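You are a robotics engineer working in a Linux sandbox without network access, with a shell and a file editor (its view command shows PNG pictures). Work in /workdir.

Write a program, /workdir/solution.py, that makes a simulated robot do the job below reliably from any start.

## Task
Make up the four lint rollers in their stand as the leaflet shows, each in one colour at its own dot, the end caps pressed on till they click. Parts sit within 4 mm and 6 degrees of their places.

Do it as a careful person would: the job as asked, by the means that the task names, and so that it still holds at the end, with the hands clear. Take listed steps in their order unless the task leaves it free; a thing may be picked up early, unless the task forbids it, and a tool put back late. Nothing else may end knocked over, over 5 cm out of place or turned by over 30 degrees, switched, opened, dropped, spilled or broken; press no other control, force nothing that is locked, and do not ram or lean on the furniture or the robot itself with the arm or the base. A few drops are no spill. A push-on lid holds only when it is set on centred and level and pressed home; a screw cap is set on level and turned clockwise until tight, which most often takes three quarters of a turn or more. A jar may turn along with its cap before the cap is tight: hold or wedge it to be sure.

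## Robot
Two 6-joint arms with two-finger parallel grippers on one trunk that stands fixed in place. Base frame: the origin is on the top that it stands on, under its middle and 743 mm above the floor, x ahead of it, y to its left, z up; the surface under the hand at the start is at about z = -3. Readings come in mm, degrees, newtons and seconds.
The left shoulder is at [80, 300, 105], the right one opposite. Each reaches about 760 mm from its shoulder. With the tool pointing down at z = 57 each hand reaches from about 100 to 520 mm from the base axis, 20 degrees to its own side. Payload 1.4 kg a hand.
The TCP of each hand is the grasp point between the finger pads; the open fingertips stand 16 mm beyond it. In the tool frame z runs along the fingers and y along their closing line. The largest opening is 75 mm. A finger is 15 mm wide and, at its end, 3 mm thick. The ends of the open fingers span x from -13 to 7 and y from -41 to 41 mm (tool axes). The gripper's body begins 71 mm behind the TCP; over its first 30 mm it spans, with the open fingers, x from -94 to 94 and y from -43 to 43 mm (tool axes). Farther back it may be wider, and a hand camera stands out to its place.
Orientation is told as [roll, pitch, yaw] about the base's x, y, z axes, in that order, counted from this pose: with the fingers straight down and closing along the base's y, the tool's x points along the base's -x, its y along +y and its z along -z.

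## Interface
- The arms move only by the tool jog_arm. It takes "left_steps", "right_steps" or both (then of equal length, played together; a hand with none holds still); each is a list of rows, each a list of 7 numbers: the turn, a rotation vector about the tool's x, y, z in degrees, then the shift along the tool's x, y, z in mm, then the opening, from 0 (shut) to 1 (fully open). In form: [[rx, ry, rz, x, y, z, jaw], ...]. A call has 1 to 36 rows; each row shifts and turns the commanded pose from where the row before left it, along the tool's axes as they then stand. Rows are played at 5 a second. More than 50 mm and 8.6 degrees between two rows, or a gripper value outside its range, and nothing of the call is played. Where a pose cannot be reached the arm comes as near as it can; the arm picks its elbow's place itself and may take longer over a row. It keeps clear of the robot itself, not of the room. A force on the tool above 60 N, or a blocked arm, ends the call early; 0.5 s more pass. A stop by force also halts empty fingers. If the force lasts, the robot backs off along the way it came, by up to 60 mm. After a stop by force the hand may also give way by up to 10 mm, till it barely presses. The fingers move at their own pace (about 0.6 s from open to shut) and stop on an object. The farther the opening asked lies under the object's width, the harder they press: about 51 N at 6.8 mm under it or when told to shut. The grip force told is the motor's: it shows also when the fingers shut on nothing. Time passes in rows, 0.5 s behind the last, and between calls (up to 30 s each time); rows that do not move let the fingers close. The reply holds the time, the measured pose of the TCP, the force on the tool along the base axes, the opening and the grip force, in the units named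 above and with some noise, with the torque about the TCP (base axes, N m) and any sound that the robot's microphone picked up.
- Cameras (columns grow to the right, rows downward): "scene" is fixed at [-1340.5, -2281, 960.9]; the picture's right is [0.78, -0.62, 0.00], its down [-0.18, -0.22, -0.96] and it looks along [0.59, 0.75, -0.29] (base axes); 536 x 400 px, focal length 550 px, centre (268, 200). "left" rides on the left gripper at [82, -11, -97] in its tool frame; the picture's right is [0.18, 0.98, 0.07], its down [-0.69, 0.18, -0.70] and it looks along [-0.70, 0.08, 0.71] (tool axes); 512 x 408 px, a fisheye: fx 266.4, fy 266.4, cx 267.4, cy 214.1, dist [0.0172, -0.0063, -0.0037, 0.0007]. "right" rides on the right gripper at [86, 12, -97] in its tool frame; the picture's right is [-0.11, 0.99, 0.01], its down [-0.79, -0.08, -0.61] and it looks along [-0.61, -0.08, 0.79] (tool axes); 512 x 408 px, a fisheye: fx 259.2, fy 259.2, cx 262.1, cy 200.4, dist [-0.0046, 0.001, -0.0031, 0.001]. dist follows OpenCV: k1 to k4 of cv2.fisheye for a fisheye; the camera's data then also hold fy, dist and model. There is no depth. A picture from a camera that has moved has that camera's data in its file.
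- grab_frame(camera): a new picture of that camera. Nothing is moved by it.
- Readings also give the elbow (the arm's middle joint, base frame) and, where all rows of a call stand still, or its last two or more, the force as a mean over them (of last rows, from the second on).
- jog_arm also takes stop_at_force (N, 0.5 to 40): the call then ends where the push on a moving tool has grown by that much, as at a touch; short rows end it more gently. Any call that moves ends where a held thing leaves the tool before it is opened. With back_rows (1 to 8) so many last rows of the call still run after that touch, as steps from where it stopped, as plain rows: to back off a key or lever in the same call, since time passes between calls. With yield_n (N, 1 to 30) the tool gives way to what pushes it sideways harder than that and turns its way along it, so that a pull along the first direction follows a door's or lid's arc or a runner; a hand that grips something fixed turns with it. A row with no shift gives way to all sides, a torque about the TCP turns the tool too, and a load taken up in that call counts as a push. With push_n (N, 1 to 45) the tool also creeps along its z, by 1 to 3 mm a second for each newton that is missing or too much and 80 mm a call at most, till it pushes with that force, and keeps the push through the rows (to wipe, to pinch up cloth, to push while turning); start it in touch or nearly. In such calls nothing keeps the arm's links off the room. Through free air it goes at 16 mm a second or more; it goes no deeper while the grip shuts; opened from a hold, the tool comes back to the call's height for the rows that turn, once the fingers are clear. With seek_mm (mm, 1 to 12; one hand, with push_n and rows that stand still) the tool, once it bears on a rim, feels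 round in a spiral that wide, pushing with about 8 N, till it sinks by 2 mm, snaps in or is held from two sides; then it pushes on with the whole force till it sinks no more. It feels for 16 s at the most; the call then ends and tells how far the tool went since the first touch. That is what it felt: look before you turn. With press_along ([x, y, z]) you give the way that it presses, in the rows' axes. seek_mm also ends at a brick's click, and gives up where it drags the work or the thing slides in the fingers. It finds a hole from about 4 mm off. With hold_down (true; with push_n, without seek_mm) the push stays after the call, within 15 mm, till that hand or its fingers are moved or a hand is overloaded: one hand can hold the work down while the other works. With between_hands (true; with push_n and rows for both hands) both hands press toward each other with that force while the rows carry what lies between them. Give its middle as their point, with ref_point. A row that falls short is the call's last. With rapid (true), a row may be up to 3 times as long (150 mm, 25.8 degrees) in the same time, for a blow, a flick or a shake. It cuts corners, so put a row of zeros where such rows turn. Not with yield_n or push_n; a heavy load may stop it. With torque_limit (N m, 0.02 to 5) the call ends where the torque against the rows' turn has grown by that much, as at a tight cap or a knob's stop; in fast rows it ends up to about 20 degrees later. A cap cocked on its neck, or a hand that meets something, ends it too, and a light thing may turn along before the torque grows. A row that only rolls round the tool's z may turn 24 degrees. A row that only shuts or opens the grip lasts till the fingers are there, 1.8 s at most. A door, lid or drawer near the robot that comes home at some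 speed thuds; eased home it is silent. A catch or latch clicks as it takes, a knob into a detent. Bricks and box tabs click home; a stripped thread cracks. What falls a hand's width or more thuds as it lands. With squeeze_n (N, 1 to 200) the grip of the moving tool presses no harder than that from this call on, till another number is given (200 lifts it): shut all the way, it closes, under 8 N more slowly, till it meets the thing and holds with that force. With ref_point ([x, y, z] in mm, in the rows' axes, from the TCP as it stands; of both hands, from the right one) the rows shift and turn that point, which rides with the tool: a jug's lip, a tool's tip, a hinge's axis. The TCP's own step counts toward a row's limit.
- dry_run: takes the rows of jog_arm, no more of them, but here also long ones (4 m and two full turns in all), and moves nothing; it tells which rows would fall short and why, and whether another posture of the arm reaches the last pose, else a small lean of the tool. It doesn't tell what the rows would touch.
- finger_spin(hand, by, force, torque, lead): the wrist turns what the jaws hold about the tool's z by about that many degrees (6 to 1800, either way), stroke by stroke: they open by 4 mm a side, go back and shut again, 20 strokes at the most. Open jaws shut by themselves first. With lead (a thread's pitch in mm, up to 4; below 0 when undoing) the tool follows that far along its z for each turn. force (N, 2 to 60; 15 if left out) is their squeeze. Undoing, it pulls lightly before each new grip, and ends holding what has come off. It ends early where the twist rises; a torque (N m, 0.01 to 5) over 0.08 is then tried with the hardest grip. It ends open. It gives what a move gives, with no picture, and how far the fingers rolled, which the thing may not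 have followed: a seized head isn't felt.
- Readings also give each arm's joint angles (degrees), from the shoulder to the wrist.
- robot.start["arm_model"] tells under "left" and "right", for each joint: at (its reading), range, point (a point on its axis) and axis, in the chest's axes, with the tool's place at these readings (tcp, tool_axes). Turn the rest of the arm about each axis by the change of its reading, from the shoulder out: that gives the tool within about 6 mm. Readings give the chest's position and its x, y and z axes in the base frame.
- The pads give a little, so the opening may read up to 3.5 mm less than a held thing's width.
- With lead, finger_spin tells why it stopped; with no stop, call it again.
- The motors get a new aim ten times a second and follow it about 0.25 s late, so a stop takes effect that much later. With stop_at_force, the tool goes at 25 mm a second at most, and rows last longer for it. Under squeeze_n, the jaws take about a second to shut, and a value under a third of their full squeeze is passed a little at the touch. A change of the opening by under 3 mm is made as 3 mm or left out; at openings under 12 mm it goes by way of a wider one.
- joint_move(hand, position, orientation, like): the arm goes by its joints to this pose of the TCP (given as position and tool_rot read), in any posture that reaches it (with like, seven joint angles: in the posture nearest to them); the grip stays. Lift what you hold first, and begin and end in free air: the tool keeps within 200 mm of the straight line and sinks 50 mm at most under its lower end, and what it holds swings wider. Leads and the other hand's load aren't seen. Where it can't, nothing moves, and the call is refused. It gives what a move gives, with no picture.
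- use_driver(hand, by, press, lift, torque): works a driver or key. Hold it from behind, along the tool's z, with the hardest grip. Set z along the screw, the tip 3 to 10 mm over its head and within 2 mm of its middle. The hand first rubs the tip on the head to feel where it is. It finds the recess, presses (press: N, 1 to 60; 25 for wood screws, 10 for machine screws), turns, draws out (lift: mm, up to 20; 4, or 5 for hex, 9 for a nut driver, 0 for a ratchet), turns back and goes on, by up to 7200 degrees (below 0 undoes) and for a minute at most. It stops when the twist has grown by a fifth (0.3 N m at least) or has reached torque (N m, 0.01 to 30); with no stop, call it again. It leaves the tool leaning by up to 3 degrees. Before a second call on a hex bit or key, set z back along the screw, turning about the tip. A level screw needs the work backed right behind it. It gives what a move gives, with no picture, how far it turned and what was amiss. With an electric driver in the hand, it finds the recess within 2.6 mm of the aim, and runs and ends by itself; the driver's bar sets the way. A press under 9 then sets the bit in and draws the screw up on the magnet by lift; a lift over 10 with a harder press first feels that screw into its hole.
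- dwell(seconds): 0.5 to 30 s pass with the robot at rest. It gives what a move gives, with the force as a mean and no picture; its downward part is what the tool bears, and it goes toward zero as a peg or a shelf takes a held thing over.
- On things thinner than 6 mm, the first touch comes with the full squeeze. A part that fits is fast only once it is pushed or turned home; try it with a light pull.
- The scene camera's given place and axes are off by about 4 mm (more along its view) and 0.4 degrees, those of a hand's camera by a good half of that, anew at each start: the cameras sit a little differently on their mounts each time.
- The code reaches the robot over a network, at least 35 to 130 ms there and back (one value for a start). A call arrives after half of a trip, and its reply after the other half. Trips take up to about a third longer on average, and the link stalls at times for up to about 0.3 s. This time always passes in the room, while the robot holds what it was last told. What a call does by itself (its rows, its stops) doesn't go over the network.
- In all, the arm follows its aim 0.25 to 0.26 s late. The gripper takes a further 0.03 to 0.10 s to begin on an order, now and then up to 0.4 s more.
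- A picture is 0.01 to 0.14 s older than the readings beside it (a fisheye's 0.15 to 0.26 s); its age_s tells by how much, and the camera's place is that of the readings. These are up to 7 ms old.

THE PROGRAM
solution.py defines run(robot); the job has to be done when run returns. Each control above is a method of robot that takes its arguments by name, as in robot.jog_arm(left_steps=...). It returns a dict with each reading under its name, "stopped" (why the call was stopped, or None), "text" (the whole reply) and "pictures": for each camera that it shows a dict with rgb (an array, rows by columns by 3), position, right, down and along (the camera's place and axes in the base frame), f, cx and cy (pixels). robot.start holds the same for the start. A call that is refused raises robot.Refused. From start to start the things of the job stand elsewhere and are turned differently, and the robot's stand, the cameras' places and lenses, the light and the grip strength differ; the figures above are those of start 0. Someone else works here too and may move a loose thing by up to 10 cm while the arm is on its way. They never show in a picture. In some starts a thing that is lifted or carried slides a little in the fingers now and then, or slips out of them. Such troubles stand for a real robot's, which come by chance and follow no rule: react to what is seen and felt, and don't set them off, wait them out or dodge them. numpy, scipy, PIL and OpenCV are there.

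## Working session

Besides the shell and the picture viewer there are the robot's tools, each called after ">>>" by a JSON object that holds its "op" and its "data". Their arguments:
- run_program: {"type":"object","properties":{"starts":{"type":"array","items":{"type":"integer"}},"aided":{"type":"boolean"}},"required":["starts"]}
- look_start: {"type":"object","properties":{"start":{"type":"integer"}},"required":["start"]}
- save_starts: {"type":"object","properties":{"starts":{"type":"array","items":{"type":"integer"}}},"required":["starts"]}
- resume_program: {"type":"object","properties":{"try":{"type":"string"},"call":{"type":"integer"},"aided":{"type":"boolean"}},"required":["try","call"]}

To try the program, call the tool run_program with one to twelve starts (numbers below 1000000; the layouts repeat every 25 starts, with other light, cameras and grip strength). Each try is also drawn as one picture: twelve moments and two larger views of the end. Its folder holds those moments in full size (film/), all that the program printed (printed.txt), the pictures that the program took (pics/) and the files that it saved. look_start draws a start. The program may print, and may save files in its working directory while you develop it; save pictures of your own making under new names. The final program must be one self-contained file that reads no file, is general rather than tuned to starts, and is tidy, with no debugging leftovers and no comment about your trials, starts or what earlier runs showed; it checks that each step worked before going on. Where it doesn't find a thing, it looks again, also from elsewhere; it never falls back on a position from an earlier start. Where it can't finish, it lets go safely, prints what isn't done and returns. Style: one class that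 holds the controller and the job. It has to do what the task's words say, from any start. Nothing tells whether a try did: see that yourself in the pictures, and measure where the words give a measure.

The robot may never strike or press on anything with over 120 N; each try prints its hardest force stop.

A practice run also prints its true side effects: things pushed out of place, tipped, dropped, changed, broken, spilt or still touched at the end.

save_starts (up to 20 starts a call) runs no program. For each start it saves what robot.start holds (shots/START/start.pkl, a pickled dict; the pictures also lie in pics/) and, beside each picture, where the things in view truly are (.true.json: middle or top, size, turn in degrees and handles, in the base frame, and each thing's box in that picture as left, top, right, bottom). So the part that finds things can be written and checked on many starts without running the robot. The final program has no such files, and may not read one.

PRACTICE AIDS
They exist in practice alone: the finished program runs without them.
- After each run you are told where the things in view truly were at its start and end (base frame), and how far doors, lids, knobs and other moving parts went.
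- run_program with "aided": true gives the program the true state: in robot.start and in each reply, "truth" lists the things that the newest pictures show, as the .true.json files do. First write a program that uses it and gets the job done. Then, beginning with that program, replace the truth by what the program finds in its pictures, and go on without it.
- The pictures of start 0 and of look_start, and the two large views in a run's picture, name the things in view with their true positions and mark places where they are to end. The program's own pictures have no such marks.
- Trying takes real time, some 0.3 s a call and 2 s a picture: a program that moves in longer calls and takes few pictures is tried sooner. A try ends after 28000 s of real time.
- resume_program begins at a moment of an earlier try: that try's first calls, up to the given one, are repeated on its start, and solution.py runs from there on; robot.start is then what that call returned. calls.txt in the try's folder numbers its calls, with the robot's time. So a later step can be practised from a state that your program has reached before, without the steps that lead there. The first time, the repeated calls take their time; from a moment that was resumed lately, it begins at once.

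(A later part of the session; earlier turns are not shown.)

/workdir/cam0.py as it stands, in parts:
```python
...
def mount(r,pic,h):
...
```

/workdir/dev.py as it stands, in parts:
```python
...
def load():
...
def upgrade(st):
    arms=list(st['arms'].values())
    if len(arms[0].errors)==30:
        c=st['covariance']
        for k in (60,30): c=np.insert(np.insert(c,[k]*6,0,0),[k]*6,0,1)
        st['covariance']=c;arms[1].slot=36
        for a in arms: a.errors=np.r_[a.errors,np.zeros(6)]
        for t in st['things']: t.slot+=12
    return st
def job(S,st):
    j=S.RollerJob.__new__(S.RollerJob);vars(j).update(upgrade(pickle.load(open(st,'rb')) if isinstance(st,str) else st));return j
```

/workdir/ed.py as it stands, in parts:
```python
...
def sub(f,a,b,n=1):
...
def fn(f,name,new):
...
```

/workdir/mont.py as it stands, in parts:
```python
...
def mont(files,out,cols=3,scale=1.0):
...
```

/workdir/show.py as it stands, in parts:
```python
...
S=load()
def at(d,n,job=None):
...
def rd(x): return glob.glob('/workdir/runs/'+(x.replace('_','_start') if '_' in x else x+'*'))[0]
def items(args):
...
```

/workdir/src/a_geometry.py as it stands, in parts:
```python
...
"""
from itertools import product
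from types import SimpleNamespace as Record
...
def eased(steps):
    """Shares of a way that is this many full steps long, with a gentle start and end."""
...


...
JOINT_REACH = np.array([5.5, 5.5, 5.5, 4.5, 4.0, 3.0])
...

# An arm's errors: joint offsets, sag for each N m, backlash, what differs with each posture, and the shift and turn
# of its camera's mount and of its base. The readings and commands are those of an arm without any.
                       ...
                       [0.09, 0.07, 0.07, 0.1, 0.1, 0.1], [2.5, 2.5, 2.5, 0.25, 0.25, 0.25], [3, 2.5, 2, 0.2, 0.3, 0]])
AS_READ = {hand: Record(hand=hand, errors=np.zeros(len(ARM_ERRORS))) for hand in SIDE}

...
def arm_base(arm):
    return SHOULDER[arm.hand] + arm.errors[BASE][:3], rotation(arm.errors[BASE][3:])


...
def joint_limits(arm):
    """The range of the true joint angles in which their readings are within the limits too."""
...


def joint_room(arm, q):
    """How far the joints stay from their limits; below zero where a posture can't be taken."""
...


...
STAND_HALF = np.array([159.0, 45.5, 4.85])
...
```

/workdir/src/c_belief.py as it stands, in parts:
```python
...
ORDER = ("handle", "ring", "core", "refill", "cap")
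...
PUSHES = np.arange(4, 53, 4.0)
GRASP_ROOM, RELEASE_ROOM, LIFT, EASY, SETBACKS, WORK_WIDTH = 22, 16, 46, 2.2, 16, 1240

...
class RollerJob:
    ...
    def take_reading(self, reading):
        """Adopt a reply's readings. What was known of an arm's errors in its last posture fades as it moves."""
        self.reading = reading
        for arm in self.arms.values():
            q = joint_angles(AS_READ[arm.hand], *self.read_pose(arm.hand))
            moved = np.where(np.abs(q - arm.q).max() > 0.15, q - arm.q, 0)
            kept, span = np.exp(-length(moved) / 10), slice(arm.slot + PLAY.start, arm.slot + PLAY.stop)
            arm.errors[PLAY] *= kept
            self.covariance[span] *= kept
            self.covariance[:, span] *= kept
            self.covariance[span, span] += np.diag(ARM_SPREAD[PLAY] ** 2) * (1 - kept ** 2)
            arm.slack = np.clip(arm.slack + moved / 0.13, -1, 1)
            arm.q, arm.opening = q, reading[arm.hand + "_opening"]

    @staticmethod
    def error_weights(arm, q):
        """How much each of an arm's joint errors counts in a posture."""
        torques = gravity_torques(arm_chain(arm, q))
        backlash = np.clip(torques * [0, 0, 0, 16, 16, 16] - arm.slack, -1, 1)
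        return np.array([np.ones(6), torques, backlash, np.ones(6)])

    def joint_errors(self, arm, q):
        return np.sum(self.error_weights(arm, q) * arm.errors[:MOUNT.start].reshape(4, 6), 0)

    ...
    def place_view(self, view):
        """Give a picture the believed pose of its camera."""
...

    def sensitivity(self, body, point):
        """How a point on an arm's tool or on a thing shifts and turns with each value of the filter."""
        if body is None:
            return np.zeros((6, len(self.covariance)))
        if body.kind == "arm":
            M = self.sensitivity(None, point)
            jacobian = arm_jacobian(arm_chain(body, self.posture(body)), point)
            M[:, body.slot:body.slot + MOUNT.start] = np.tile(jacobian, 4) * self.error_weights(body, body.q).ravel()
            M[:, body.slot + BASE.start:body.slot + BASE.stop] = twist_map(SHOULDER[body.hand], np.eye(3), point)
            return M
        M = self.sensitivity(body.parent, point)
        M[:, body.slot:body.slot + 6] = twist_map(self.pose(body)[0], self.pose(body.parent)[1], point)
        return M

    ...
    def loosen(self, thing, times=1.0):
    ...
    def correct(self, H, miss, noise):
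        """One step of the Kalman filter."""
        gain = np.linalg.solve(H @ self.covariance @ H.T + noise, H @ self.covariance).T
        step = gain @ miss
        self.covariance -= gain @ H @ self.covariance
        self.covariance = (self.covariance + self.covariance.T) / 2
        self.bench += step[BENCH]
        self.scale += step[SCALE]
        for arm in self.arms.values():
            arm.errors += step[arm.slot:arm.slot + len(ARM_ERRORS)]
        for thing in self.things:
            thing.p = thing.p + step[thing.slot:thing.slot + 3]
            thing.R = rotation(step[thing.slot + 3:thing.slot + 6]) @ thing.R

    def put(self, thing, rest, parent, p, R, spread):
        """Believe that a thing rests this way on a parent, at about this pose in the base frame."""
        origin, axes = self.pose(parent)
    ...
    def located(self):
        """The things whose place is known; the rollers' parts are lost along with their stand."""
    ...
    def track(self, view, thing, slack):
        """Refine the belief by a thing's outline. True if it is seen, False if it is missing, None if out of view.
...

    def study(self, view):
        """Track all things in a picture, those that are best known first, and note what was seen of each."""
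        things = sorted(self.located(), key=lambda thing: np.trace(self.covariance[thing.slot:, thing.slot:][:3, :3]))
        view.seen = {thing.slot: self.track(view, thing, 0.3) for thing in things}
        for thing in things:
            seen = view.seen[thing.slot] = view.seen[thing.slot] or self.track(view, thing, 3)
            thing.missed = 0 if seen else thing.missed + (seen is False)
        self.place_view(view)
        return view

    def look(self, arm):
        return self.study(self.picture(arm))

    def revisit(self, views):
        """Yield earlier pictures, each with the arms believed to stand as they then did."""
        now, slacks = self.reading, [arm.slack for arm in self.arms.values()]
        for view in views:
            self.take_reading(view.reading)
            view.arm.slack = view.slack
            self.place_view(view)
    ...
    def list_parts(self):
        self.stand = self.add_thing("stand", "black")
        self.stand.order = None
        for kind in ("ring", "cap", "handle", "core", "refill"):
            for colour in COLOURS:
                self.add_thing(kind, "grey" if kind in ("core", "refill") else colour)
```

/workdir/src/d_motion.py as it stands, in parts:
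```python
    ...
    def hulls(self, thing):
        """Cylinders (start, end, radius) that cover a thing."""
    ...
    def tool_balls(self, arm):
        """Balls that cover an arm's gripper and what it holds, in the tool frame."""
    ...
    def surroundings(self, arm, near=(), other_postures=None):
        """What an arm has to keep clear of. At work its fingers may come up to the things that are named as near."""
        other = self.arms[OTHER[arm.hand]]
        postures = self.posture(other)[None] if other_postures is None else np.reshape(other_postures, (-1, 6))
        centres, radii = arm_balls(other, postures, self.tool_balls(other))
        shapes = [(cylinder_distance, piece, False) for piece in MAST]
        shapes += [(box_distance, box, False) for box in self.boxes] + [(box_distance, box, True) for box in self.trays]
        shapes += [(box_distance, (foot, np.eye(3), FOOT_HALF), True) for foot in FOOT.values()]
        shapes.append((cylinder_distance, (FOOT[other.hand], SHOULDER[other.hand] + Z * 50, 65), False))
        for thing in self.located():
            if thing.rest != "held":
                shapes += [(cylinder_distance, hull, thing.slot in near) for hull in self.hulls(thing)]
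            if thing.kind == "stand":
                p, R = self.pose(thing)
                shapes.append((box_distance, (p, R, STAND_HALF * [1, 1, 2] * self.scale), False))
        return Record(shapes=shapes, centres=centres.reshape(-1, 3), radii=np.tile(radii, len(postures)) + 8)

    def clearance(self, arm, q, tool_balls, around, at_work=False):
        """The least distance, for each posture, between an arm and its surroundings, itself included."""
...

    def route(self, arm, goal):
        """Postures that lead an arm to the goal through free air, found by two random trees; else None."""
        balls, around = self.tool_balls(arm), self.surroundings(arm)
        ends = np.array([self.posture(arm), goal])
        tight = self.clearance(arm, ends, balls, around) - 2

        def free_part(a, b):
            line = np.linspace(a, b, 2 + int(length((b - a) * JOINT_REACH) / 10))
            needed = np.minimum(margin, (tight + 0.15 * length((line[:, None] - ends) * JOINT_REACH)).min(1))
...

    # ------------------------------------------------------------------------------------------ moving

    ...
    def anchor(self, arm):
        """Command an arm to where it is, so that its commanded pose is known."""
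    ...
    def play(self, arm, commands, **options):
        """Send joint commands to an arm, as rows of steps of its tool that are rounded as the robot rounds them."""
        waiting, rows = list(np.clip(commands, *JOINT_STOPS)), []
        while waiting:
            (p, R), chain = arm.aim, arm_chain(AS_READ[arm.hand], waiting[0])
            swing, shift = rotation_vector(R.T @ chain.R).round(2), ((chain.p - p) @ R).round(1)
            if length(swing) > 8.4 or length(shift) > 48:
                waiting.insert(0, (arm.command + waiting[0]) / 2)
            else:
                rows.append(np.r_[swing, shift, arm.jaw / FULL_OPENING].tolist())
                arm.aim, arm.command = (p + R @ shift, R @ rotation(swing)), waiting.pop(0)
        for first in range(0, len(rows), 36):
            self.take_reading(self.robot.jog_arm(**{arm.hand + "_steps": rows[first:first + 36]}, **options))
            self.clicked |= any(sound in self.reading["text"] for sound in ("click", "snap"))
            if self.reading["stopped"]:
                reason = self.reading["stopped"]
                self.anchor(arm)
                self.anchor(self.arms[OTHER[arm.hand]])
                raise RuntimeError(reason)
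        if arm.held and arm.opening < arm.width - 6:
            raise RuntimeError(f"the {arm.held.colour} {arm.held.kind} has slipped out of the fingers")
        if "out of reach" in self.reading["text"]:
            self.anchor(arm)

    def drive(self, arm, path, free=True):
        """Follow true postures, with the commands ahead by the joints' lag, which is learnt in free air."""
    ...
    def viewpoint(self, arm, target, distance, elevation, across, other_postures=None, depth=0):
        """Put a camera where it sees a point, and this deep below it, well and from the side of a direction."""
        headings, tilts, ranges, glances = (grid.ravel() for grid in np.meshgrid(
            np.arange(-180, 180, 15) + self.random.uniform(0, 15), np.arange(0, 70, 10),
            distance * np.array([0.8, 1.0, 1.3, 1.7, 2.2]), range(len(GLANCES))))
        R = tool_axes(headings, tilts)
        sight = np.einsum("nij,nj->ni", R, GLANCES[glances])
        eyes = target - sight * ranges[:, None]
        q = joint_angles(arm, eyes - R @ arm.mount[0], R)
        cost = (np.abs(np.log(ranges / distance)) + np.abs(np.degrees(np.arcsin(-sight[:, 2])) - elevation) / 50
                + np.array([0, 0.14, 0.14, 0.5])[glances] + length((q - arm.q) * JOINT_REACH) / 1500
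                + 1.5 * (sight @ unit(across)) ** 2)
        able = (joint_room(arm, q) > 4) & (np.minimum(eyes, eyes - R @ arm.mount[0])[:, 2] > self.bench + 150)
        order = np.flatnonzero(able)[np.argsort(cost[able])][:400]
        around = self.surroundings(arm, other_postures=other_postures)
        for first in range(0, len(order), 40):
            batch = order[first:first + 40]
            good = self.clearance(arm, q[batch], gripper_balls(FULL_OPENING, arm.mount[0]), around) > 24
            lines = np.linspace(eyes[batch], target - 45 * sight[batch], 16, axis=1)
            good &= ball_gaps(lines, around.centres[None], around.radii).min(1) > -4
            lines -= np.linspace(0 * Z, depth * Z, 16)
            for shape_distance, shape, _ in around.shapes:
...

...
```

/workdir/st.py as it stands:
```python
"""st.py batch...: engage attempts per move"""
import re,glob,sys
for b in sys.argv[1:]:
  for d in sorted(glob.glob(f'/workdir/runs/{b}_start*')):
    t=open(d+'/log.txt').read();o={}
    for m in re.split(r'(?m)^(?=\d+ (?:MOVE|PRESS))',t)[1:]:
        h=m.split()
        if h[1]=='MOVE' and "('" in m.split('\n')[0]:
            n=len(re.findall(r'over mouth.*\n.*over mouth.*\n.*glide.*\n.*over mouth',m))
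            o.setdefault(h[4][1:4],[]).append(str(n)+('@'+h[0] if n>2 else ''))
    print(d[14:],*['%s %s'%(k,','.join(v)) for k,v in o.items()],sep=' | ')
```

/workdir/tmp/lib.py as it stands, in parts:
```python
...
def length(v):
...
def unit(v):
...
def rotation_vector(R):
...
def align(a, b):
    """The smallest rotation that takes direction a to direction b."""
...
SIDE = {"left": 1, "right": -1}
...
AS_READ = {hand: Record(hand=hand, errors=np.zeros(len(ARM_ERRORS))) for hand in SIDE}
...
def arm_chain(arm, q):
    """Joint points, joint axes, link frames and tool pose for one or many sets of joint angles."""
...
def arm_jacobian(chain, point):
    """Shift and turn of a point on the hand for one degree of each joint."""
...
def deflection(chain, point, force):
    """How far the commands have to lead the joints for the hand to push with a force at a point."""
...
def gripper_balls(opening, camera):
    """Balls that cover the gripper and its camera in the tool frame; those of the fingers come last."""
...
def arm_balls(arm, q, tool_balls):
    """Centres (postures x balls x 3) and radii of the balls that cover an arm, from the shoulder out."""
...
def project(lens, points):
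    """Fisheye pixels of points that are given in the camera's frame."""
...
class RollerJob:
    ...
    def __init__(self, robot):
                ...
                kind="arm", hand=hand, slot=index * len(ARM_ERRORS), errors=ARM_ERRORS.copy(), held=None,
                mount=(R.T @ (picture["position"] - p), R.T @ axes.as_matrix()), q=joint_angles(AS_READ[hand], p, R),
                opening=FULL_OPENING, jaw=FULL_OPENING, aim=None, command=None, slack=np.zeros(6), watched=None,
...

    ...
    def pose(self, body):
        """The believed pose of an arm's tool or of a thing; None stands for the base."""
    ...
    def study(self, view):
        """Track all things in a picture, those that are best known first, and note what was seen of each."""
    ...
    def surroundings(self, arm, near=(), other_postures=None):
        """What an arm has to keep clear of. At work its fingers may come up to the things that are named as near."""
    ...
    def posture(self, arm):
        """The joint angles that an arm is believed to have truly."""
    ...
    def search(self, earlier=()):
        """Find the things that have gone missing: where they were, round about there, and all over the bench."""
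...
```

View /workdir/tmp/a.png

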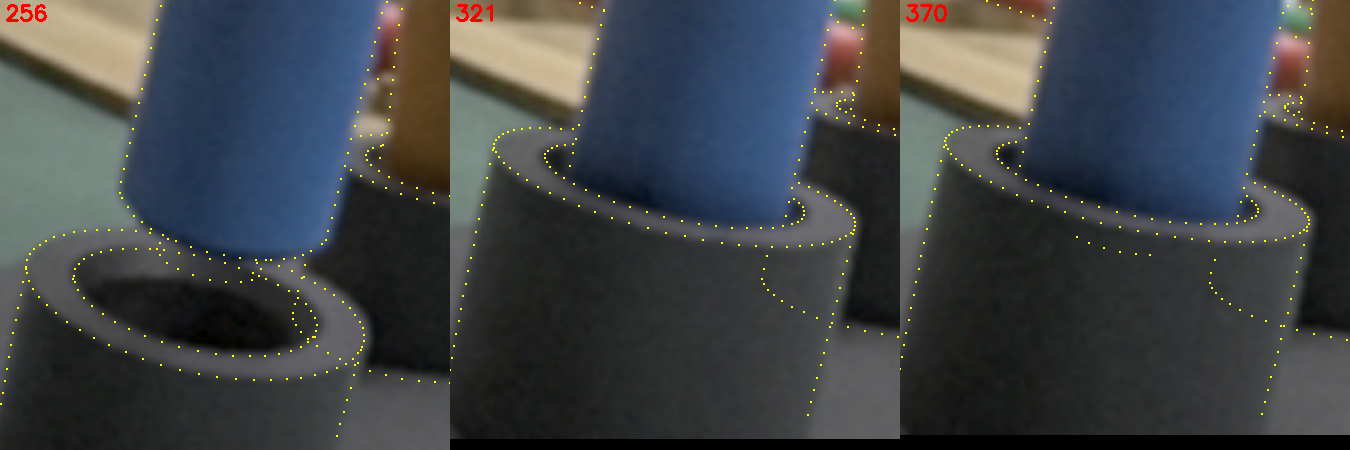

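```bash
cd /workdir && cat > t71.py <<'E'
"""t71.py run:n ...: nearest shapes to the holding arm's balls"""
from show import *
for d,n in items(sys.argv[1:]):
    j,v=at(d,n);j.study(v);a=([a for a in j.arms.values() if a.held]+[v.arm])[0]
    c,r=S.arm_balls(a,j.posture(a)[None],S.gripper_balls(a.opening,a.mount[0]));out=[]
    for k,(f,sh,_) in enumerate(j.surroundings(a).shapes):
        g=f(c[0],*sh)-r;g[:2]=99;out.append((g.min().round(1),int(g.argmin()),c[0,g.argmin()].round(),np.round(sh[0])))
    print(n,a.q.round(),'cam',(j.pose(a)[0]+j.pose(a)[1]@a.mount[0]).round(),'tilt',S.rotation_vector(S.align(S.Z,j.pose(a.held)[1][:,2])),'bench %.1f'%j.bench,(a.command-a.q));[print('   ',*x) for x in sorted(out,key=lambda x:x[0])[:2]]
E
OMP_NUM_THREADS=1 python t71.py 028_15:321 370 187; python st.py 028 | tail -12; python st.py 026 | tail -12
```

```text
321 [-74.  13.  30. -20.  -5.  -1.] cam [138. -78.  64.] tilt [-0.73 -0.62  0.  ] bench -5.4 [-0.1   1.51  0.82 -1.39  0.09 -0.05]
    33.2 29 [133. -65.  64.] [189. -40.  -5.]
    44.0 29 [133. -65.  64.] [ 203. -149.   -5.]
370 [-74.  13.  31. -22.  -4.  -1.] cam [139. -77.  62.] tilt [-0.83 -0.6   0.  ] bench -5.4 [ 0.01  1.52  0.83 -1.46 -0.09 -0.02]
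    30.8 29 [135. -65.  61.] [189. -40.  -5.]
    41.1 29 [135. -65.  61.] [ 203. -150.   -4.]
187 [-76.  29.   5.  -6.  -4.  -2.] cam [ 143. -147.   67.] tilt [-0.53 -0.43  0.  ] bench -5.7 [-0.09  1.15  0.64 -1.21 -0.02  0.  ]
    32.3 29 [ 140. -134.   67.] [ 193. -113.   -5.]
    42.2 30 [ 214. -261.   79.] [ 201. -260.   -5.]
028_start1 | han 1,1,1,1,1 | rin 1,1,1,1 | cor 1,1,1,0,1 | ref 1,1,1,1 | cap 1,1,1,1
028_start14 | han 2,1,2,1,1,1 | rin 0,0,1
028_start15 | han 1,5@112,1,12@231,1,1 | rin 1,1,1,1 | cor 1,1,1,1 | ref 1,0,2,1,1 | cap 1,2,1,0
028_start16 | han 1,1,1,1,1,1 | rin 1,1,1,1 | cor 1,1,1,1 | ref 1,0,1,1,1 | cap 1,1,1,1
028_start17 | han 2,3@127,1,1 | rin 1,1,1,1 | cor 1,1,1,1 | ref 1,1,1,1 | cap 1,1,1,1
028_start9 | han 1,1,1,1,1,1 | rin 1,1,1,0,0,0,0,1 | cor 1,1,1,1 | ref 1,1,1,1 | cap 4@1009,1,1,1
026_start10 | han 1,1,1,1 | rin 1,1,1,1 | cor 2,1,1,1 | ref 1,1,1,1 | cap 1,1,1,1
026_start11 | han 1,13@178,1,1,1 | rin 1,1,0,1,1 | cor 1,1,1,1 | ref 1,1,1,1 | cap 1,1,1,1
026_start12 | han 1,0,5@127,1,3@250,1 | rin 1,1,1,1 | cor 1,1,1,1 | ref 1,1,1,1 | cap 1,1,1,1
026_start13 | han 1,2,1,1,1,1 | rin 1,1,1,1 | cor 1,1,1,1 | ref 1,1,1,0,1 | cap 1,0,1,5@961,1
026_start5 | han 2,5@127,1,1 | rin 1,1,1,1 | cor 1,1,1,1 | ref 1,1,1,1 | cap 1,1,1,1
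026_start7 | han 3@82,1,1,1,1,1 | rin 0,1,1,1,1 | cor 1,1,1,1 | ref 1,1,1,1 | cap 1,1,1,1
026_start8 | han 2,2,8@171,5@278 | rin 1,1,1,1 | cor 1,14@600,2,1,1 | ref 1,1,1,1 | cap 1,1,1,1
026_start9 | han 1,1,2,1,1,1 | rin 1,0,1,1,0
```

```bash
cd /workdir && cat > t72.py <<'E'
import glob,re,sys,numpy as np
kind=sys.argv[1]
for d in sorted(glob.glob('runs/02[468]_*')+glob.glob('runs/0[3-9]*')):
    if len(sys.argv)>2 and sys.argv[2] not in d: continue
    L=open(d+'/log.txt').read().split('\n');cur=None;rows=[];prev=None
    for i,l in enumerate(L):
        if ' MOVE ' in l: cur=[l.split()[0]] if kind in l.split()[4] else None;rows+=[cur] if cur else []
        m=re.match(r'(\d+)\s+over mouth (\S+) \[(.*)\]',l)
        if m and cur and 'glide' in L[i-1] and 'over mouth' in L[i-2] and 'over mouth' in L[i-3] and 'glide' in L[i-4]:
            f=re.search(r'F \[(.*)\]',L[i-1]).group(1).split(',')[2]
            cur.append('%s(%s)'%(m.group(2),','.join('%.1f'%float(x) for x in m.group(3).split())))
    for r in rows:
        if len(r)>2: print(d[5:],*r)
E
python t72.py handle | cut -c1-260; python t72.py core | cut -c1-260;  python t72.py cap | cut -c1-260
```

```text
024_start0 79 -4.2(0.9,3.1) -9.4(-0.5,0.9)
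024_start0 157 -3.5(1.7,-3.7) -4.0(1.1,-2.2) -5.3(0.6,-1.9) -3.1(0.8,-2.6) -10.1(-0.4,-0.2)
024_start0 241 -4.8(1.0,-1.6) -5.4(1.0,-1.2)
024_start0 289 -2.2(2.2,4.1) -3.4(0.3,3.3) -3.6(1.6,3.8) -3.9(1.1,3.4) -4.4(0.8,3.1) -3.0(1.8,3.2) -11.9(-0.6,1.8)
024_start2 78 -3.3(1.6,3.8) -8.8(0.2,1.7)
024_start2 126 -3.4(1.1,-1.0) -8.2(-0.2,-0.4)
024_start2 169 -4.8(1.3,2.7) -9.9(-0.2,0.8)
024_start2 253 -4.2(1.8,1.0) -6.2(0.5,-0.1) -10.8(-1.2,0.3)
024_start4 185 -5.3(1.4,1.7) -4.9(1.8,2.4) -6.0(0.6,1.3) -5.3(1.3,2.7) -10.1(-0.8,-0.5)
024_start5 78 -1.1(3.7,4.9) -2.8(1.8,3.1) -8.1(0.5,1.1)
024_start5 136 -3.8(2.0,0.9) -3.7(2.2,1.1) -3.8(1.7,1.4) -8.6(0.5,0.6)
026_start11 178 -3.4(0.7,-3.5) -4.2(0.1,-2.5) -4.3(-0.4,-2.9) -3.2(0.9,-2.7) -3.2(0.1,-3.2) -2.6(0.6,-3.2) -3.9(0.1,-1.9) -3.5(-0.6,-2.7) -1.6(1.6,-3.9) -3.1(-0.3,-1.9) -0.7(1.6,-4.8) -3.5(0.4,-1.4) -11.2(-2.4,-1.6)
026_start12 127 -3.3(0.3,-2.6) -1.9(0.9,-3.3) -1.8(0.8,-4.0) -3.1(0.5,-2.9) -10.5(-1.5,-1.4)
026_start12 250 -10.5(1.5,1.4) -10.5(0.9,0.5) -10.9(-0.9,-1.0)
026_start13 114 -6.0(-0.1,-3.6) -10.0(-0.2,-1.1)
026_start5 79 -3.0(3.6,3.0) -8.7(-0.0,0.5)
026_start5 127 -0.4(5.0,3.9) -5.6(2.4,2.2) -2.8(2.1,1.8) -2.5(3.1,3.0) -10.1(-1.1,0.5)
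026_start7 82 -0.4(4.8,6.4) -1.5(-2.1,4.8) -8.9(-0.4,0.3)
026_start8 78 -3.3(1.2,4.3) -9.0(-0.1,0.4)
026_start8 121 -2.2(-0.6,4.5) -10.1(-0.7,0.3)
026_start8 171 -4.8(0.1,0.8) -4.5(0.3,2.1) -5.1(-0.2,1.6) -3.6(0.6,3.1) -5.0(-0.3,1.4) -4.0(1.0,2.1) -3.8(1.0,3.7) -9.9(-0.8,-1.0)
026_start8 278 -4.9(0.3,0.4) -4.8(0.5,1.0) -5.2(0.4,0.7) -4.6(0.6,1.2) -9.6(0.2,-0.2)
026_start9 224 -3.9(0.4,-2.6) -8.2(0.1,-1.2)
028_start14 79 -3.7(2.1,3.2) -10.2(0.6,-0.1)
028_start14 165 -4.2(1.3,1.5) -8.9(-0.4,-0.6)
028_start15 112 -4.2(0.7,-1.5) -3.5(1.1,-1.9) -3.5(0.9,-2.3) -3.8(0.9,-2.0) -10.1(-1.0,-1.6)
028_start15 231 -4.1(-0.3,-1.8) -3.8(0.7,-1.9) -1.4(1.6,-3.5) -3.8(0.3,-0.5) -3.2(0.0,-2.2) -2.5(0.8,-2.7) -4.4(0.0,-1.2) -3.3(-0.1,-2.5) -2.9(1.5,-1.4) -3.9(-0.1,-1.8) -3.9(0.1,-2.0) -4.7(0.6,-1.0)
028_start17 80 -4.2(0.7,3.0) -10.0(0.2,0.0)
028_start17 127 -4.0(0.8,3.4) -3.3(1.4,3.2) -9.9(1.0,0.1)
024_start4 513 2.1(5.0,7.0) -11.6(-0.9,-0.6)
024_start4 564 0.7(6.7,3.5) -11.8(-1.2,-0.6)
024_start4 615 1.2(5.7,-5.5) -11.9(0.4,0.8)
026_start10 389 1.8(5.0,7.7) -11.7(-1.3,-0.7)
026_start8 600 0.4(6.7,5.5) 1.1(6.7,5.6) 0.7(6.8,4.7) 0.8(7.0,5.5) 0.6(5.7,5.4) 0.8(7.4,5.1) 0.9(6.2,5.9) -10.9(-1.5,-1.9) 1.1(9.2,5.6) 1.2(5.2,6.7) 0.9(7.5,3.6) 1.0(7.7,7.2) 0.8(5.3,4.5) 0.8(8.2,4.5)
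026_start8 767 -11.8(0.1,-1.1) -11.6(0.0,-0.2)
026_start13 961 0.9(1.7,-2.9) 0.6(0.7,-3.9) 1.3(0.8,-4.5) 1.6(2.2,-3.6) -5.2(-1.4,-1.3)
028_start15 1019 1.7(6.6,4.7) -4.7(1.0,1.1)
028_start9 1009 -1.4(0.5,-0.1) -0.6(0.7,0.5) 2.8(1.1,-2.5) -4.6(0.8,-0.6)
```

```bash
cd /workdir && cat > t73.py <<'E'
from show import *
import re
rows={}
for d in sorted(sum((glob.glob('runs/%s_*'%a) for a in sys.argv[1:]),[])):
    if not os.path.exists(d+'/drives.pkl'): continue
    D={x[0]:x for x in pickle.load(open(d+'/drives.pkl','rb'))};L=open(d+'/log.txt').read().split('\n')
    for i,l in enumerate(L):
        m=re.match(r'(\d+)\s+over mouth (\S+) \[(.*)\]',l)
        if m and 'glide' in L[i-1] and 'over mouth' in L[i-2] and 'over mouth' in L[i-3] and 'glide' in L[i-4]:
            x=D[int(m.group(1))];ch=S.arm_chain(S.AS_READ[x[1]],x[7]);pt=ch.p-S.Z*(60 if x[2] in('handle','core','refill') else 15)
            f=S.unit((S.arm_jacobian(ch,pt)[:3]@S.deflection(ch,pt,S.Z))*[1,1,0])[:2];g=np.array([-f[1],f[0]])*S.SIDE[x[1]]
            pre=np.array(re.search(r'\[(.*)\]',L[i-2]).group(1).split(),float);post=np.array(m.group(3).split(),float)
            rows.setdefault(x[2],[]).append([float(m.group(2)),pre@f,pre@g,post@f,post@g])
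for k,r in rows.items():
    r=np.array(r);ok=r[:,0]<(-3.5 if k=='cap' else -7)
    print(k,ok.sum(),'of',len(r),'ok mean',r[ok].mean(0),'sd',r[ok].std(0),'fail mean',r[~ok].mean(0) if (~ok).any() else '')
    print('    by forward',*['%.1f:%d/%d'%(a,(ok&(abs(r[:,1]-a)<.4)).sum(),(abs(r[:,1]-a)<.4).sum()) for a in np.arange(-2.4,2.5,.8)])
E
OMP_NUM_THREADS=1 python t73.py 024 026 028
```

```text
handle 91 of 178 ok mean [-9.95 -0.1  -0.3   0.32 -0.18] sd [1.11 0.68 0.64 0.93 0.75] fail mean [-3.67  0.16  0.07  2.51 -0.36]
    by forward -2.4:0/2 -1.6:2/4 -0.8:33/49 0.0:31/66 0.8:22/46 1.6:3/10 2.4:0/1
ring 64 of 64 ok mean [-10.88   0.    -0.07   0.53   0.01] sd [0.7  0.39 0.6  0.65 0.65] fail mean 
    by forward -2.4:0/0 -1.6:0/0 -0.8:10/10 0.0:44/44 0.8:10/10 1.6:0/0 2.4:0/0
core 62 of 79 ok mean [-11.11   0.02   0.     0.3    0.11] sd [0.79 0.64 0.54 1.04 0.55] fail mean [ 0.99 -0.08 -0.37  8.56 -0.98]
    by forward -2.4:0/0 -1.6:2/3 -0.8:16/20 0.0:26/35 0.8:16/17 1.6:2/4 2.4:0/0
refill 59 of 61 ok mean [-11.54  -0.06   0.03  -0.22   0.05] sd [0.99 0.39 0.42 0.96 0.47] fail mean [-2.45 -0.24  0.82  3.68  0.41]
    by forward -2.4:0/0 -1.6:0/0 -0.8:9/9 0.0:43/45 0.8:7/7 1.6:0/0 2.4:0/0
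cap 59 of 67 ok mean [-5.09  0.08 -0.07  0.55 -0.01] sd [0.48 0.4  0.54 0.64 0.52] fail mean [0.86 0.02 0.48 3.35 0.35]
    by forward -2.4:0/0 -1.6:0/0 -0.8:10/12 0.0:31/36 0.8:18/19 1.6:0/0 2.4:0/0
```

```bash
cd /workdir && cat > t74.py <<'E'
"""t74.py run n0 x y z: crops of logged pictures nearest to a place"""
from show import *
d=rd(sys.argv[1]);P=np.array(sys.argv[3:6],float);c=[]
for f in sorted(glob.glob(d+'/v*.pkl')):
    n=int(f[-8:-4])
    if n<int(sys.argv[2]): continue
    st,h,pic=pickle.load(open(f,'rb'));R=np.column_stack([pic[k] for k in('right','down','along')]);u=S.project(pic,(P-pic['position'])@R)
    if 40<u[0]<470 and 30<u[1]<230: c.append((S.length(P-pic['position']),n,u,pic))
print(len(c));ims=[];W=int(os.environ.get('W',50))
for r,n,u,pic in sorted(c,key=lambda x:x[0])[:int(os.environ.get('N',12)):int(os.environ.get('ST',2))]:
    im=cv2.resize(cv2.getRectSubPix(pic['rgb'][...,::-1].copy(),(2*W,2*W),tuple(u)),(350,350),interpolation=cv2.INTER_CUBIC)[::-1,::-1].copy();cv2.putText(im,str(n),(5,20),0,0.7,(0,0,255),2);ims.append(im)
mont(ims,os.environ.get('O','tmp/a.png'),3,1)
E
O=tmp/b1.png python t74.py 028_15 1169 464 -201 0; N=6 O=tmp/b2.png python t74.py 028_9 1107 112 194 20; python -c "
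import cv2,numpy as np;cv2.imwrite('/workdir/tmp/a.png',np.vstack([cv2.imread('/workdir/tmp/b%d.png'%i) for i in(1,2)]))"
```

```text
153
9
```

View /workdir/tmp/a.png

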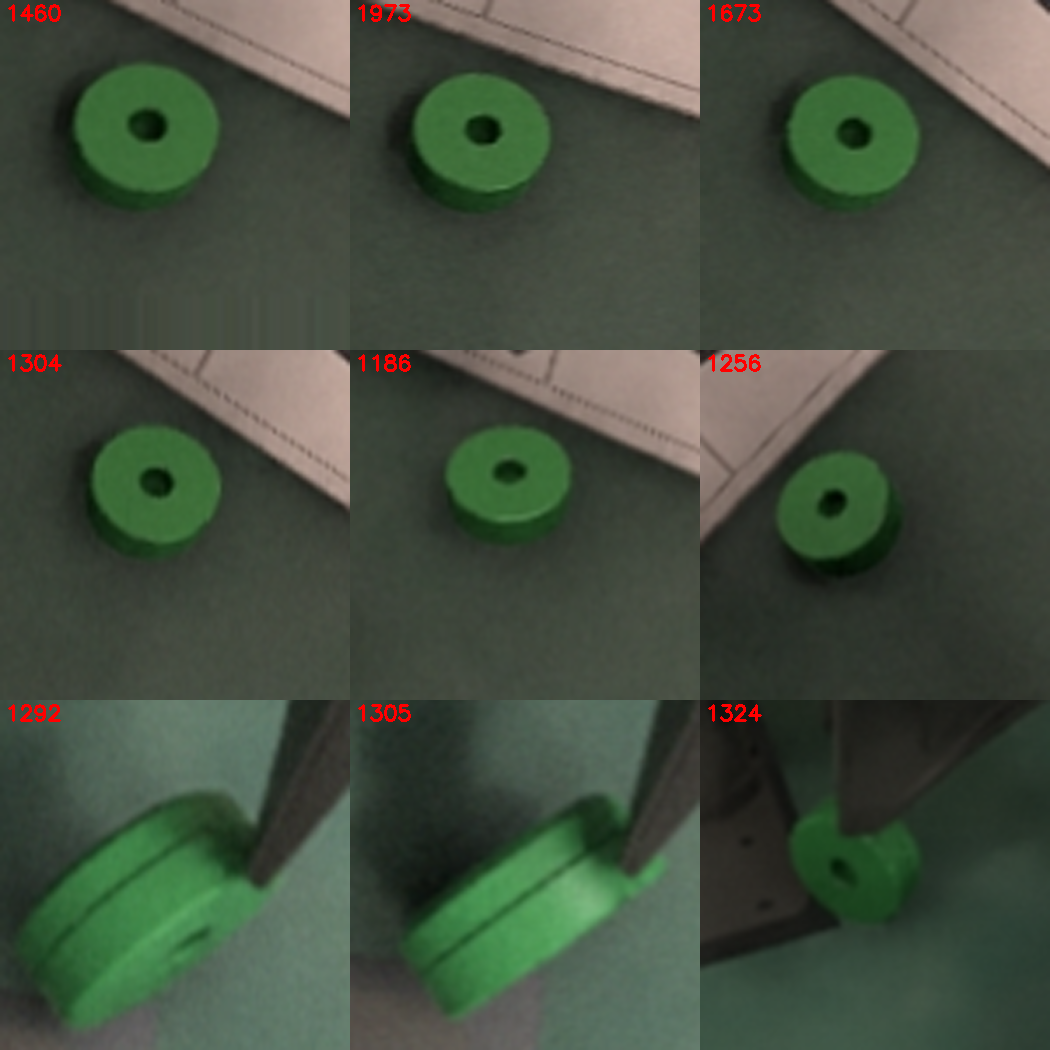

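```bash
cd /workdir && cp -r src tmp/src_028 && cat > e1.py <<'E'
from ed import *
import re
s=open('src/a_geometry.py').read()
a=s.index("# An arm's errors:");b=s.index('AS_READ = ')
s=s[:a]+'''# An arm's errors: joint offsets, sag for each N m, backlash, the joints' play and the whole arm's stray, which differ
# with each posture, and the shift and turn of its camera's mount and of its base. The readings and commands are those
# of an arm without any.
OFFSET, SAG, BACKLASH, PLAY, STRAY, MOUNT, BASE = (slice(*span) for span in pairwise((0, 6, 12, 18, 24, 27, 33, 39)))
ARM_ERRORS = np.r_[np.zeros(6), [0, 0.045, 0.06, 0.3, 0.36, 0.3], [0.14, 0.055, 0.02, 0.13, 0.11, 0.08], np.zeros(15),
                   [0, 0, 0, 0, -0.77, 0]]
ARM_SPREAD = np.r_[[1.5, 0.3, 0.3, 2.4, 2.0, 2.5], [0, 0.02, 0.03, 0.1, 0.2, 0.3], [0.03, 0, 0, 0.04, 0.04, 0.04],
                   [0.09, 0.07, 0.07, 0.1, 0.1, 0.1], [0.3, 0.3, 0.3], [2.5, 2.5, 2.5, 0.25, 0.25, 0.25],
                   [3, 2.5, 2, 0.2, 0.3, 0]]
'''+s[b:]
open('src/a_geometry.py','w').write(s)
sub('a_geometry.py','from itertools import product','from itertools import pairwise, product')
sub('a_geometry.py','SHOULDER[arm.hand] + arm.errors[BASE][:3], rotation','SHOULDER[arm.hand] + arm.errors[BASE][:3] + arm.errors[STRAY], rotation')
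sub('c_belief.py','''            kept, span = np.exp(-length(moved) / 10), slice(arm.slot + PLAY.start, arm.slot + PLAY.stop)
            arm.errors[PLAY] *= kept
''','''            kept, span = np.exp(-length(moved) / 10), slice(arm.slot + PLAY.start, arm.slot + STRAY.stop)
            arm.errors[PLAY.start:STRAY.stop] *= kept
''')
sub('c_belief.py','''            self.covariance[span, span] += np.diag(ARM_SPREAD[PLAY] ** 2) * (1 - kept ** 2)
''','''            self.doubt(arm, np.sqrt(1 - kept ** 2))
''')
sub('c_belief.py','''    @staticmethod
    def error_weights''','''    def doubt(self, arm, times):
        """Become less sure of the errors that an arm has in its present posture."""
        span = slice(arm.slot + PLAY.start, arm.slot + STRAY.stop)
        self.covariance[span, span] += np.diag(ARM_SPREAD[PLAY.start:STRAY.stop] * times) ** 2

    @staticmethod
    def error_weights''')
sub('c_belief.py','arm.errors[:MOUNT.start].reshape','arm.errors[:PLAY.stop].reshape')
sub('c_belief.py','''body.slot:body.slot + MOUNT.start] = np.tile(jacobian, 4) * self.error_weights(body, body.q).ravel()
''','''body.slot:body.slot + PLAY.stop] = np.tile(jacobian, 4) * self.error_weights(body, body.q).ravel()
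            M[:3, body.slot + STRAY.start:body.slot + STRAY.stop] = np.eye(3)
''')
fn('c_belief.py','study','''
    def study(self, view):
        """Track all things in a picture, those that are best known first, and note what was seen of each.

        Where several are off their places, it may be the camera that is. What is off even so has shifted by itself.
        """
        things = sorted(self.located(), key=lambda thing: np.trace(self.covariance[thing.slot:, thing.slot:][:3, :3]))
        view.seen = {thing.slot: self.track(view, thing, 0.3) for thing in things}
        if sum(view.seen[thing.slot] is False and not thing.missed for thing in things) >= 2:
            self.doubt(view.arm, 7)
            self.loosen(self.stand)
            things.sort(key=lambda thing: not view.seen[thing.slot])
            view.seen = {thing.slot: self.track(view, thing, 0.3) for thing in things}
        for thing in self.located():
            seen = view.seen[thing.slot] = view.seen[thing.slot] or self.track(view, thing, 3)
            thing.missed = 0 if seen else thing.missed + (seen is False)
        self.place_view(view)
        return view
''')
sub('c_belief.py','''        for kind in ("ring", "cap", "handle", "core", "refill"):
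''','''        for kind in ORDER:
''')
s=open('src/d_motion.py').read()
a=s.index("    def route(self");b=s.index('    # ------------------------------------------------------------------------------------------ moving')
s=s[:a]+'''    def link_up(self, arm, ends, gaps_along):
        """Any postures that lead from one end to the other through free air, found by two random trees; else None."""
        def grow(tree, target):
            branch = min(tree, key=lambda branch: length((branch[-1] - target) * JOINT_REACH))
            line, spare = gaps_along(branch[-1], target, 20 if count < 120 else 10)
            blocked = np.flatnonzero(spare[0] < 0)
            tree.append(branch + [line[int(blocked[0] * 0.7)] if len(blocked) else target])
            return not len(blocked)

        trees, count = ([[ends[0]]], [[ends[1]]]), 0
        if grow(trees[0], ends[1]):
            return list(ends)
        for count in range(450):
            spread = self.random.uniform(20, 200 + count) / JOINT_REACH
            target = self.random.normal(ends[0] + (ends[1] - ends[0]) * self.random.beta(0.5, 0.5), spread)
            grow(trees[count % 2], np.clip(target, *joint_limits(arm)))
            if grow(trees[1 - count % 2], trees[count % 2][-1][-1]):
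                return trees[0][-1] + trees[1][-1][-2::-1]
        return None

    def route(self, arm, goal):
        """Postures that lead an arm to the goal by a short way that gives all things a wide berth; else None."""
        balls, around = self.tool_balls(arm), self.surroundings(arm)
        ends = np.array([self.posture(arm), goal])
        tight = self.clearance(arm, ends, balls, around) - 2

        def gaps_along(a, b, margin):
            """Postures on a leg, and by how much their clearance exceeds what is needed and what is wished for."""
            line = np.linspace(a, b, 2 + int(length((b - a) * JOINT_REACH) / 10))
            ways = length((line[:, None] - ends) * JOINT_REACH)
            levels = [np.minimum(most, (tight + rise * ways).min(1)) for most, rise in ((margin, 0.15), (BERTH, 0.25))]
            return line, self.clearance(arm, line, balls, around) - np.array(levels)

        def cost(a, b):
            needed, wished = gaps_along(a, b, 10)[1]
            return 15 + np.sum(1 - np.minimum(wished / 4, 0) ** 3 + 1e4 * (needed < 0))

        path = self.link_up(arm, ends, gaps_along)
        costs = [cost(*leg) for leg in pairwise(path or [])]
        for count in range(160):
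            if sum(costs) < length((goal - ends[0]) * JOINT_REACH) / 10 + 25 + count:
                break
            i, j = np.sort(self.random.choice(len(path), 2, replace=False))
            k, spread = self.random.integers(i, j), self.random.uniform(0, 60) / JOINT_REACH
            via = self.random.normal(path[k] + (path[k + 1] - path[k]) * self.random.beta(0.5, 0.5), spread)
            detour = [path[i], np.clip(via, *joint_limits(arm)), path[j]][::2 if j > i + 1 and count % 4 == 0 else 1]
            new = [cost(*leg) for leg in pairwise(detour)]
            if sum(new) < sum(costs[i:j]):
                path[i:j + 1], costs[i:j] = detour, new
        return path

'''+s[b:]
open('src/d_motion.py','w').write(s)
sub('c_belief.py','GRASP_ROOM, RELEASE_ROOM, LIFT, EASY, SETBACKS, WORK_WIDTH = 22, 16, 46, 2.2, 16, 1240','GRASP_ROOM, RELEASE_ROOM, LIFT, BERTH, EASY, SETBACKS, WORK_WIDTH = 22, 16, 46, 32, 2.2, 16, 1240')
sub('d_motion.py','''                self.anchor(arm)
                raise RuntimeError(f"the {arm.hand} arm was held up on its way")''','''                self.anchor(arm)
                self.drive(arm, self.posture(arm) + (a - self.posture(arm)) * eased(rows)[:, None], free=False)
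                self.stand.missed = 2
                raise RuntimeError(f"the {arm.hand} arm was held up on its way")''')
sub('d_motion.py','''        able = (joint_room(arm, q) > 4) & (np.minimum(eyes, eyes - R @ arm.mount[0])[:, 2] > self.bench + 150)
''','''        lowest = self.bench + (150 if self.stand.missed < 2 else 260)
        able = (joint_room(arm, q) > 4) & (np.minimum(eyes, eyes - R @ arm.mount[0])[:, 2] > lowest)
''')
sub('d_motion.py','''        for thing in self.located():
            if thing.rest != "held":
                shapes += [(cylinder_distance, hull, thing.slot in near) for hull in self.hulls(thing)]
            if thing.kind == "stand":
                p, R = self.pose(thing)
                shapes.append((box_distance, (p, R, STAND_HALF * [1, 1, 2] * self.scale), False))
''','''        for thing in self.things:
            if thing.rest not in (None, "held"):
                shapes += [(cylinder_distance, hull, thing.slot in near) for hull in self.hulls(thing)]
        if self.stand.rest:
            shapes.append((box_distance, (*self.pose(self.stand), STAND_HALF * [1, 1, 2] * self.scale), True))
''')
s=open('dev.py').read()
s=s.replace('''    return st
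def job''','''    if len(arms[0].errors)==36:
        c=st['covariance']
        for k in (60,24): c=np.insert(np.insert(c,[k]*3,0,0),[k]*3,0,1)
        for k in (24,63): c[k:k+3,k:k+3]=0.09*np.eye(3)
        st['covariance']=c;arms[1].slot=39
        for a in arms: a.errors=np.insert(a.errors,[24]*3,0)
        for t in st['things']: t.slot+=6
        st['things'].sort(key=lambda t:['stand','handle','ring','core','refill','cap'].index(t.kind))
    return st
def job''')
open('dev.py','w').write(s)
E
python e1.py; python --version; OMP_NUM_THREADS=1 python why.py 028_14:328 257 | fold -w 200
```

```text
Python 3.13.15
328 right [  82. -125.   44.] [ 95. -32.  65.  25.  72.  62.] rhandle(r) 0.98/0.62/120 S24; ohandle(o) 0.00/0.46/4 S2; ghandle(g) 0.92/0.37/80 S35; bhandle(b) 0.25/0.82/51 S10; grefill(s) 0.20/0.92/18
 S6; grefill(s) 0.11/0.36/5 S6; gcap(s) 0.36/0.59/12 S12; grefill(s) 0.66/0.69/45 S102; bstand(s) 0.69/0.62/304 S80; oring(s) 0.50/0.68/18 S14; grefill(s) 0.14/0.45/4 S4; gcore(s) 0.36/0.37/8 S1; rhan
dle(r) 0.98/0.62/121 S2; oring(s) 0.46/0.69/17 S3; ohandle(o) 0.96/0.47/98 S3; ghandle(g) 0.93/0.38/81 S2; bhandle(b) 0.97/0.82/194 S4; grefill(s) 0.65/1.00/62 S6; grefill(s) 0.98/0.33/41 S13; gcap(s)
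 0.55/0.59/18 S1; grefill(s) 0.64/0.70/43 S19; gcore(s) 0.93/0.27/54 S7; bstand(s) 0.75/0.69/360 S17; bcap(s) 0.64/0.37/9 S11; grefill(s) 1.00/0.45/28 S0; bcap(s) 0.93/0.37/13 S26
   moved play [ 0.44 -0.   -0.21  0.14 -0.32  0.07] off [-1.78  0.29  0.07  3.    0.56 -0.15] mount [-0.11  0.35  2.23  0.08 -0.27  0.08]
257 right [  85. -164.   74.] [ 87. -35.  56.  62.  64.  86.] rhandle(r) 0.97/0.39/85 S10; ghandle(g) 0.98/0.76/193 S14; bring(s) 0.81/0.48/22 S18; grefill(s) 0.77/0.85/60 S20; grefill(s) 0.93/0.32/26
 S2; gcap(s) 0.75/0.36/15 S5; ocap(s) 1.00/0.68/26 S3; bstand(s) 0.79/0.68/366 S22; rcap(s) 0.95/0.62/20 S10; oring(s) 0.91/0.83/41 S11; grefill(s) 1.00/0.41/24 S1; bhandle(l) 0.90/0.67/83 S53; ohandl
e(l) 0.76/0.95/81 S20; bhandle(l) 0.91/0.67/84 S54
   moved bhandle [-2.8  4.7  1.6] 0.9 play [ 0.26 -0.03 -0.04  0.1  -0.19 -0.05] off [-1.79  0.28  0.1   2.98  0.62 -0.09] mount [-0.11  0.36  2.2   0.05 -0.23 -0.  ]
```

```bash
cd /workdir && sed -i 's/STAND_HALF \* \[1, 1, 2\] \* self.scale), True))/STAND_HALF * [1, 1, 2] * self.scale), False))/' src/d_motion.py && cat fake.py && cat t30.py
```

```text
"""Kinematics-only stand-in for the robot, with perfect perception, to test planning."""
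from dev import *
import json,os,traceback
S=load()
class Robot:
    class Refused(Exception): pass
    def __init__(s,start):
        s.start=start;s.r=dict(start);s.calls=s.rows=s.pics=0;s.width={'left':0,'right':0}
        s.P={h:(np.array(start[h+'_position']),S.Rotation.from_euler('xyz',start[h+'_tool_rot'],degrees=True).as_matrix()@S.TOOL_DOWN) for h in S.SIDE}
    def reply(s):
        s.calls+=1
        for h,(p,R) in s.P.items():
            s.r[h+'_position']=list(p);s.r[h+'_tool_rot']=list(S.Rotation.from_matrix(R@S.TOOL_DOWN).as_euler('xyz',degrees=True));s.r[h+'_mean force']=[0,0,0]
        return dict(s.r,stopped=None,text='click')
    def joint_move(s,hand,position,orientation):
        s.P[hand]=(np.array(position),S.Rotation.from_euler('xyz',orientation,degrees=True).as_matrix()@S.TOOL_DOWN);return s.reply()
    def jog_arm(s,**k):
        json.dumps(k)
        for h in S.SIDE:
            for r in k.get(h+'_steps',[]):
                assert np.isfinite(r).all() and 0<=r[6]<=1
                p,R=s.P[h];s.P[h]=(p+R@r[3:6],R@S.rotation(r[:3]));s.r[h+'_opening']=max(75*r[6],s.width[h]);s.rows+=1
        return s.reply()
    def grab_frame(s,camera): return {'text':'','pictures':{camera:s.start['pictures'][camera]}}
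def layout(n):
    T={}
    for f in glob.glob(f'/workdir/shots/{n}/pics/*.true.json'):
        d=json.load(open(f))
        for t in (d if isinstance(d,list) else d['things']): T[(t['name'],tuple(t['centre']))]=t
    return list(T.values())
class Job(S.RollerJob):
    def picture(s,arm): s.robot.pics+=1;return S.Record(arm=arm,palette=0)
    def fit_outline(s,*a): return None
    def study(s,v): v.seen={t.slot:True for t in s.things};return v
    def pick_up(s,arm,thing,picking): s.robot.width[arm.hand]=picking.width;super().pick_up(arm,thing,picking)
    def map_bench(s,views):
        rng=np.random.default_rng(s.seed);T=layout(s.n);jit=s.seed>=25
        s.scale=rng.uniform(0.95,1.05);s.bare=np.ones(S.BENCH_GRID.shape[:2],np.float32)
        for t in T:
            n=t['name'].split();kind=n[-1];c=np.array(t['centre']);yaw=[v for k,v in t.items() if 'turn' in k or 'yaw' in k][0]
            x=[x for x in s.things if x.kind==kind and not x.rest and (n[0] not in S.COLOURS or x.colour==n[0])]
            if not x: continue
            x=x[0];foot=c*[1,1,0]+S.Z*s.bench
            if kind=='stand': x.order=[S.COLOURS[i] for i in rng.permutation(4)];s.put(x,'standing',None,foot,S.turn(2,yaw+180*rng.integers(2)),[1]*6)
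            elif kind=='handle':
                ax=S.turn(2,yaw+90)@S.X;s.put(x,'lying',None,foot+S.Z*25*s.scale-ax*105*s.scale,S.align(S.Z,ax),[1]*6)
                s.trays.append((foot+S.Z*(25*s.scale-24),S.align(S.X,ax),np.array([130,45,18])))
            else: s.put(x,'standing',None,foot,np.eye(3),[1]*6)
        edge=max([455]+[max(h[0][0],h[1][0])+h[2]+22 for x in s.located() if -390<x.p[1]<40 for h in s.hulls(x)])
        s.boxes=[(np.array([edge,-170,s.bench])+S.turn(1,31)@[60,0,175],S.turn(1,31),np.array([60,220,175])),(np.array([830,0,0]),np.eye(3),np.array([100,900,600]))]
        for x in s.things:
            while not x.rest:
                p=np.array([rng.uniform(80,560),rng.uniform(-270,380),s.bench])
                if min(d(p[None]+5*S.Z,*sh)[0] for h in S.SIDE for d,sh,_ in s.surroundings(s.arms[h]).shapes)>42: s.put(x,'standing',None,p,np.eye(3),[1]*6)
def trial(seed,verbose=False):
    n=seed%25;rb=Robot(pickle.load(open(f'/workdir/shots/{n}/start.pkl','rb')));j=Job(rb);j.n,j.seed=n,seed;t=time.time();out=[]
    try:
        j.survey()
        for kind in S.ORDER:
            out.append('|')
            while j.lacking(kind) and len(out)<45:
                m=j.next_move(kind,j.lacking(kind));relay=m.seat.name is None or m.thing.colour not in (m.seat.name[1],'grey')
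                out.append('%s%s%.1f'%('*'*relay,m.arm.hand[0],m.merit))
                if verbose: print(kind,out[-1],'lean %.0f h %.0f slide %d'%(S.angle_between(m.picking.R[:,2],-S.Z),m.picking.p[2],m.placing.slide),'%.1f'%m.picking.merit,m.picking.postures[0].round(),m.placing.postures[0].round())
                j.carry_out(m)
                if kind=='cap' and m.thing.seat:
                    if verbose: a,w=j.best_pressing(m.thing);print('press',a.hand,w.postures[0].round(),S.angle_between(w.R[:,2],-S.Z).round(),S.deflection(S.arm_chain(a,w.postures[0]),j.pose(m.thing)[0],-30*S.Z))
                    j.press_on(m.thing)
    except RuntimeError as e: out.append('FAIL '+str(e)+' @'+','.join(f.name for f in traceback.extract_tb(e.__traceback__)[1:]))
    print(seed,'%.0fs'%(time.time()-t),rb.calls,rb.rows,' '.join(out),flush=True);return j
if __name__=='__main__':
    for a in sys.argv[1:]: trial(int(a),len(sys.argv)==2)
"""plan on from a final checkpoint with the fake robot"""
import fake
from fake import *
from show import rd
d=rd(sys.argv[1]);f=sorted(glob.glob(d+'/c*.pkl'))[-1] if len(sys.argv)<3 else d+'/c%04d.pkl'%int(sys.argv[2])
st=pickle.load(open(f,'rb'));j=Job.__new__(Job);vars(j).update(st);j.robot=Robot(j.reading)
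for a in j.arms.values(): j.anchor(a)
for k in range(int(os.environ.get('N',3))):
    kind=next(k for k in S.ORDER if j.lacking(k));t=time.time();m=j.next_move(kind,j.lacking(kind))
    print('%.0fs'%(time.time()-t),m.thing.colour,m.thing.kind,j.pose(m.thing)[0].round(),j.pose(m.thing)[1][:,2],m.arm.hand,m.seat.name or (m.seat.place,m.seat.axes[:,2]),'%.1f'%m.merit,m.picking.postures[0].round(),m.placing.postures[0].round());j.carry_out(m)
```

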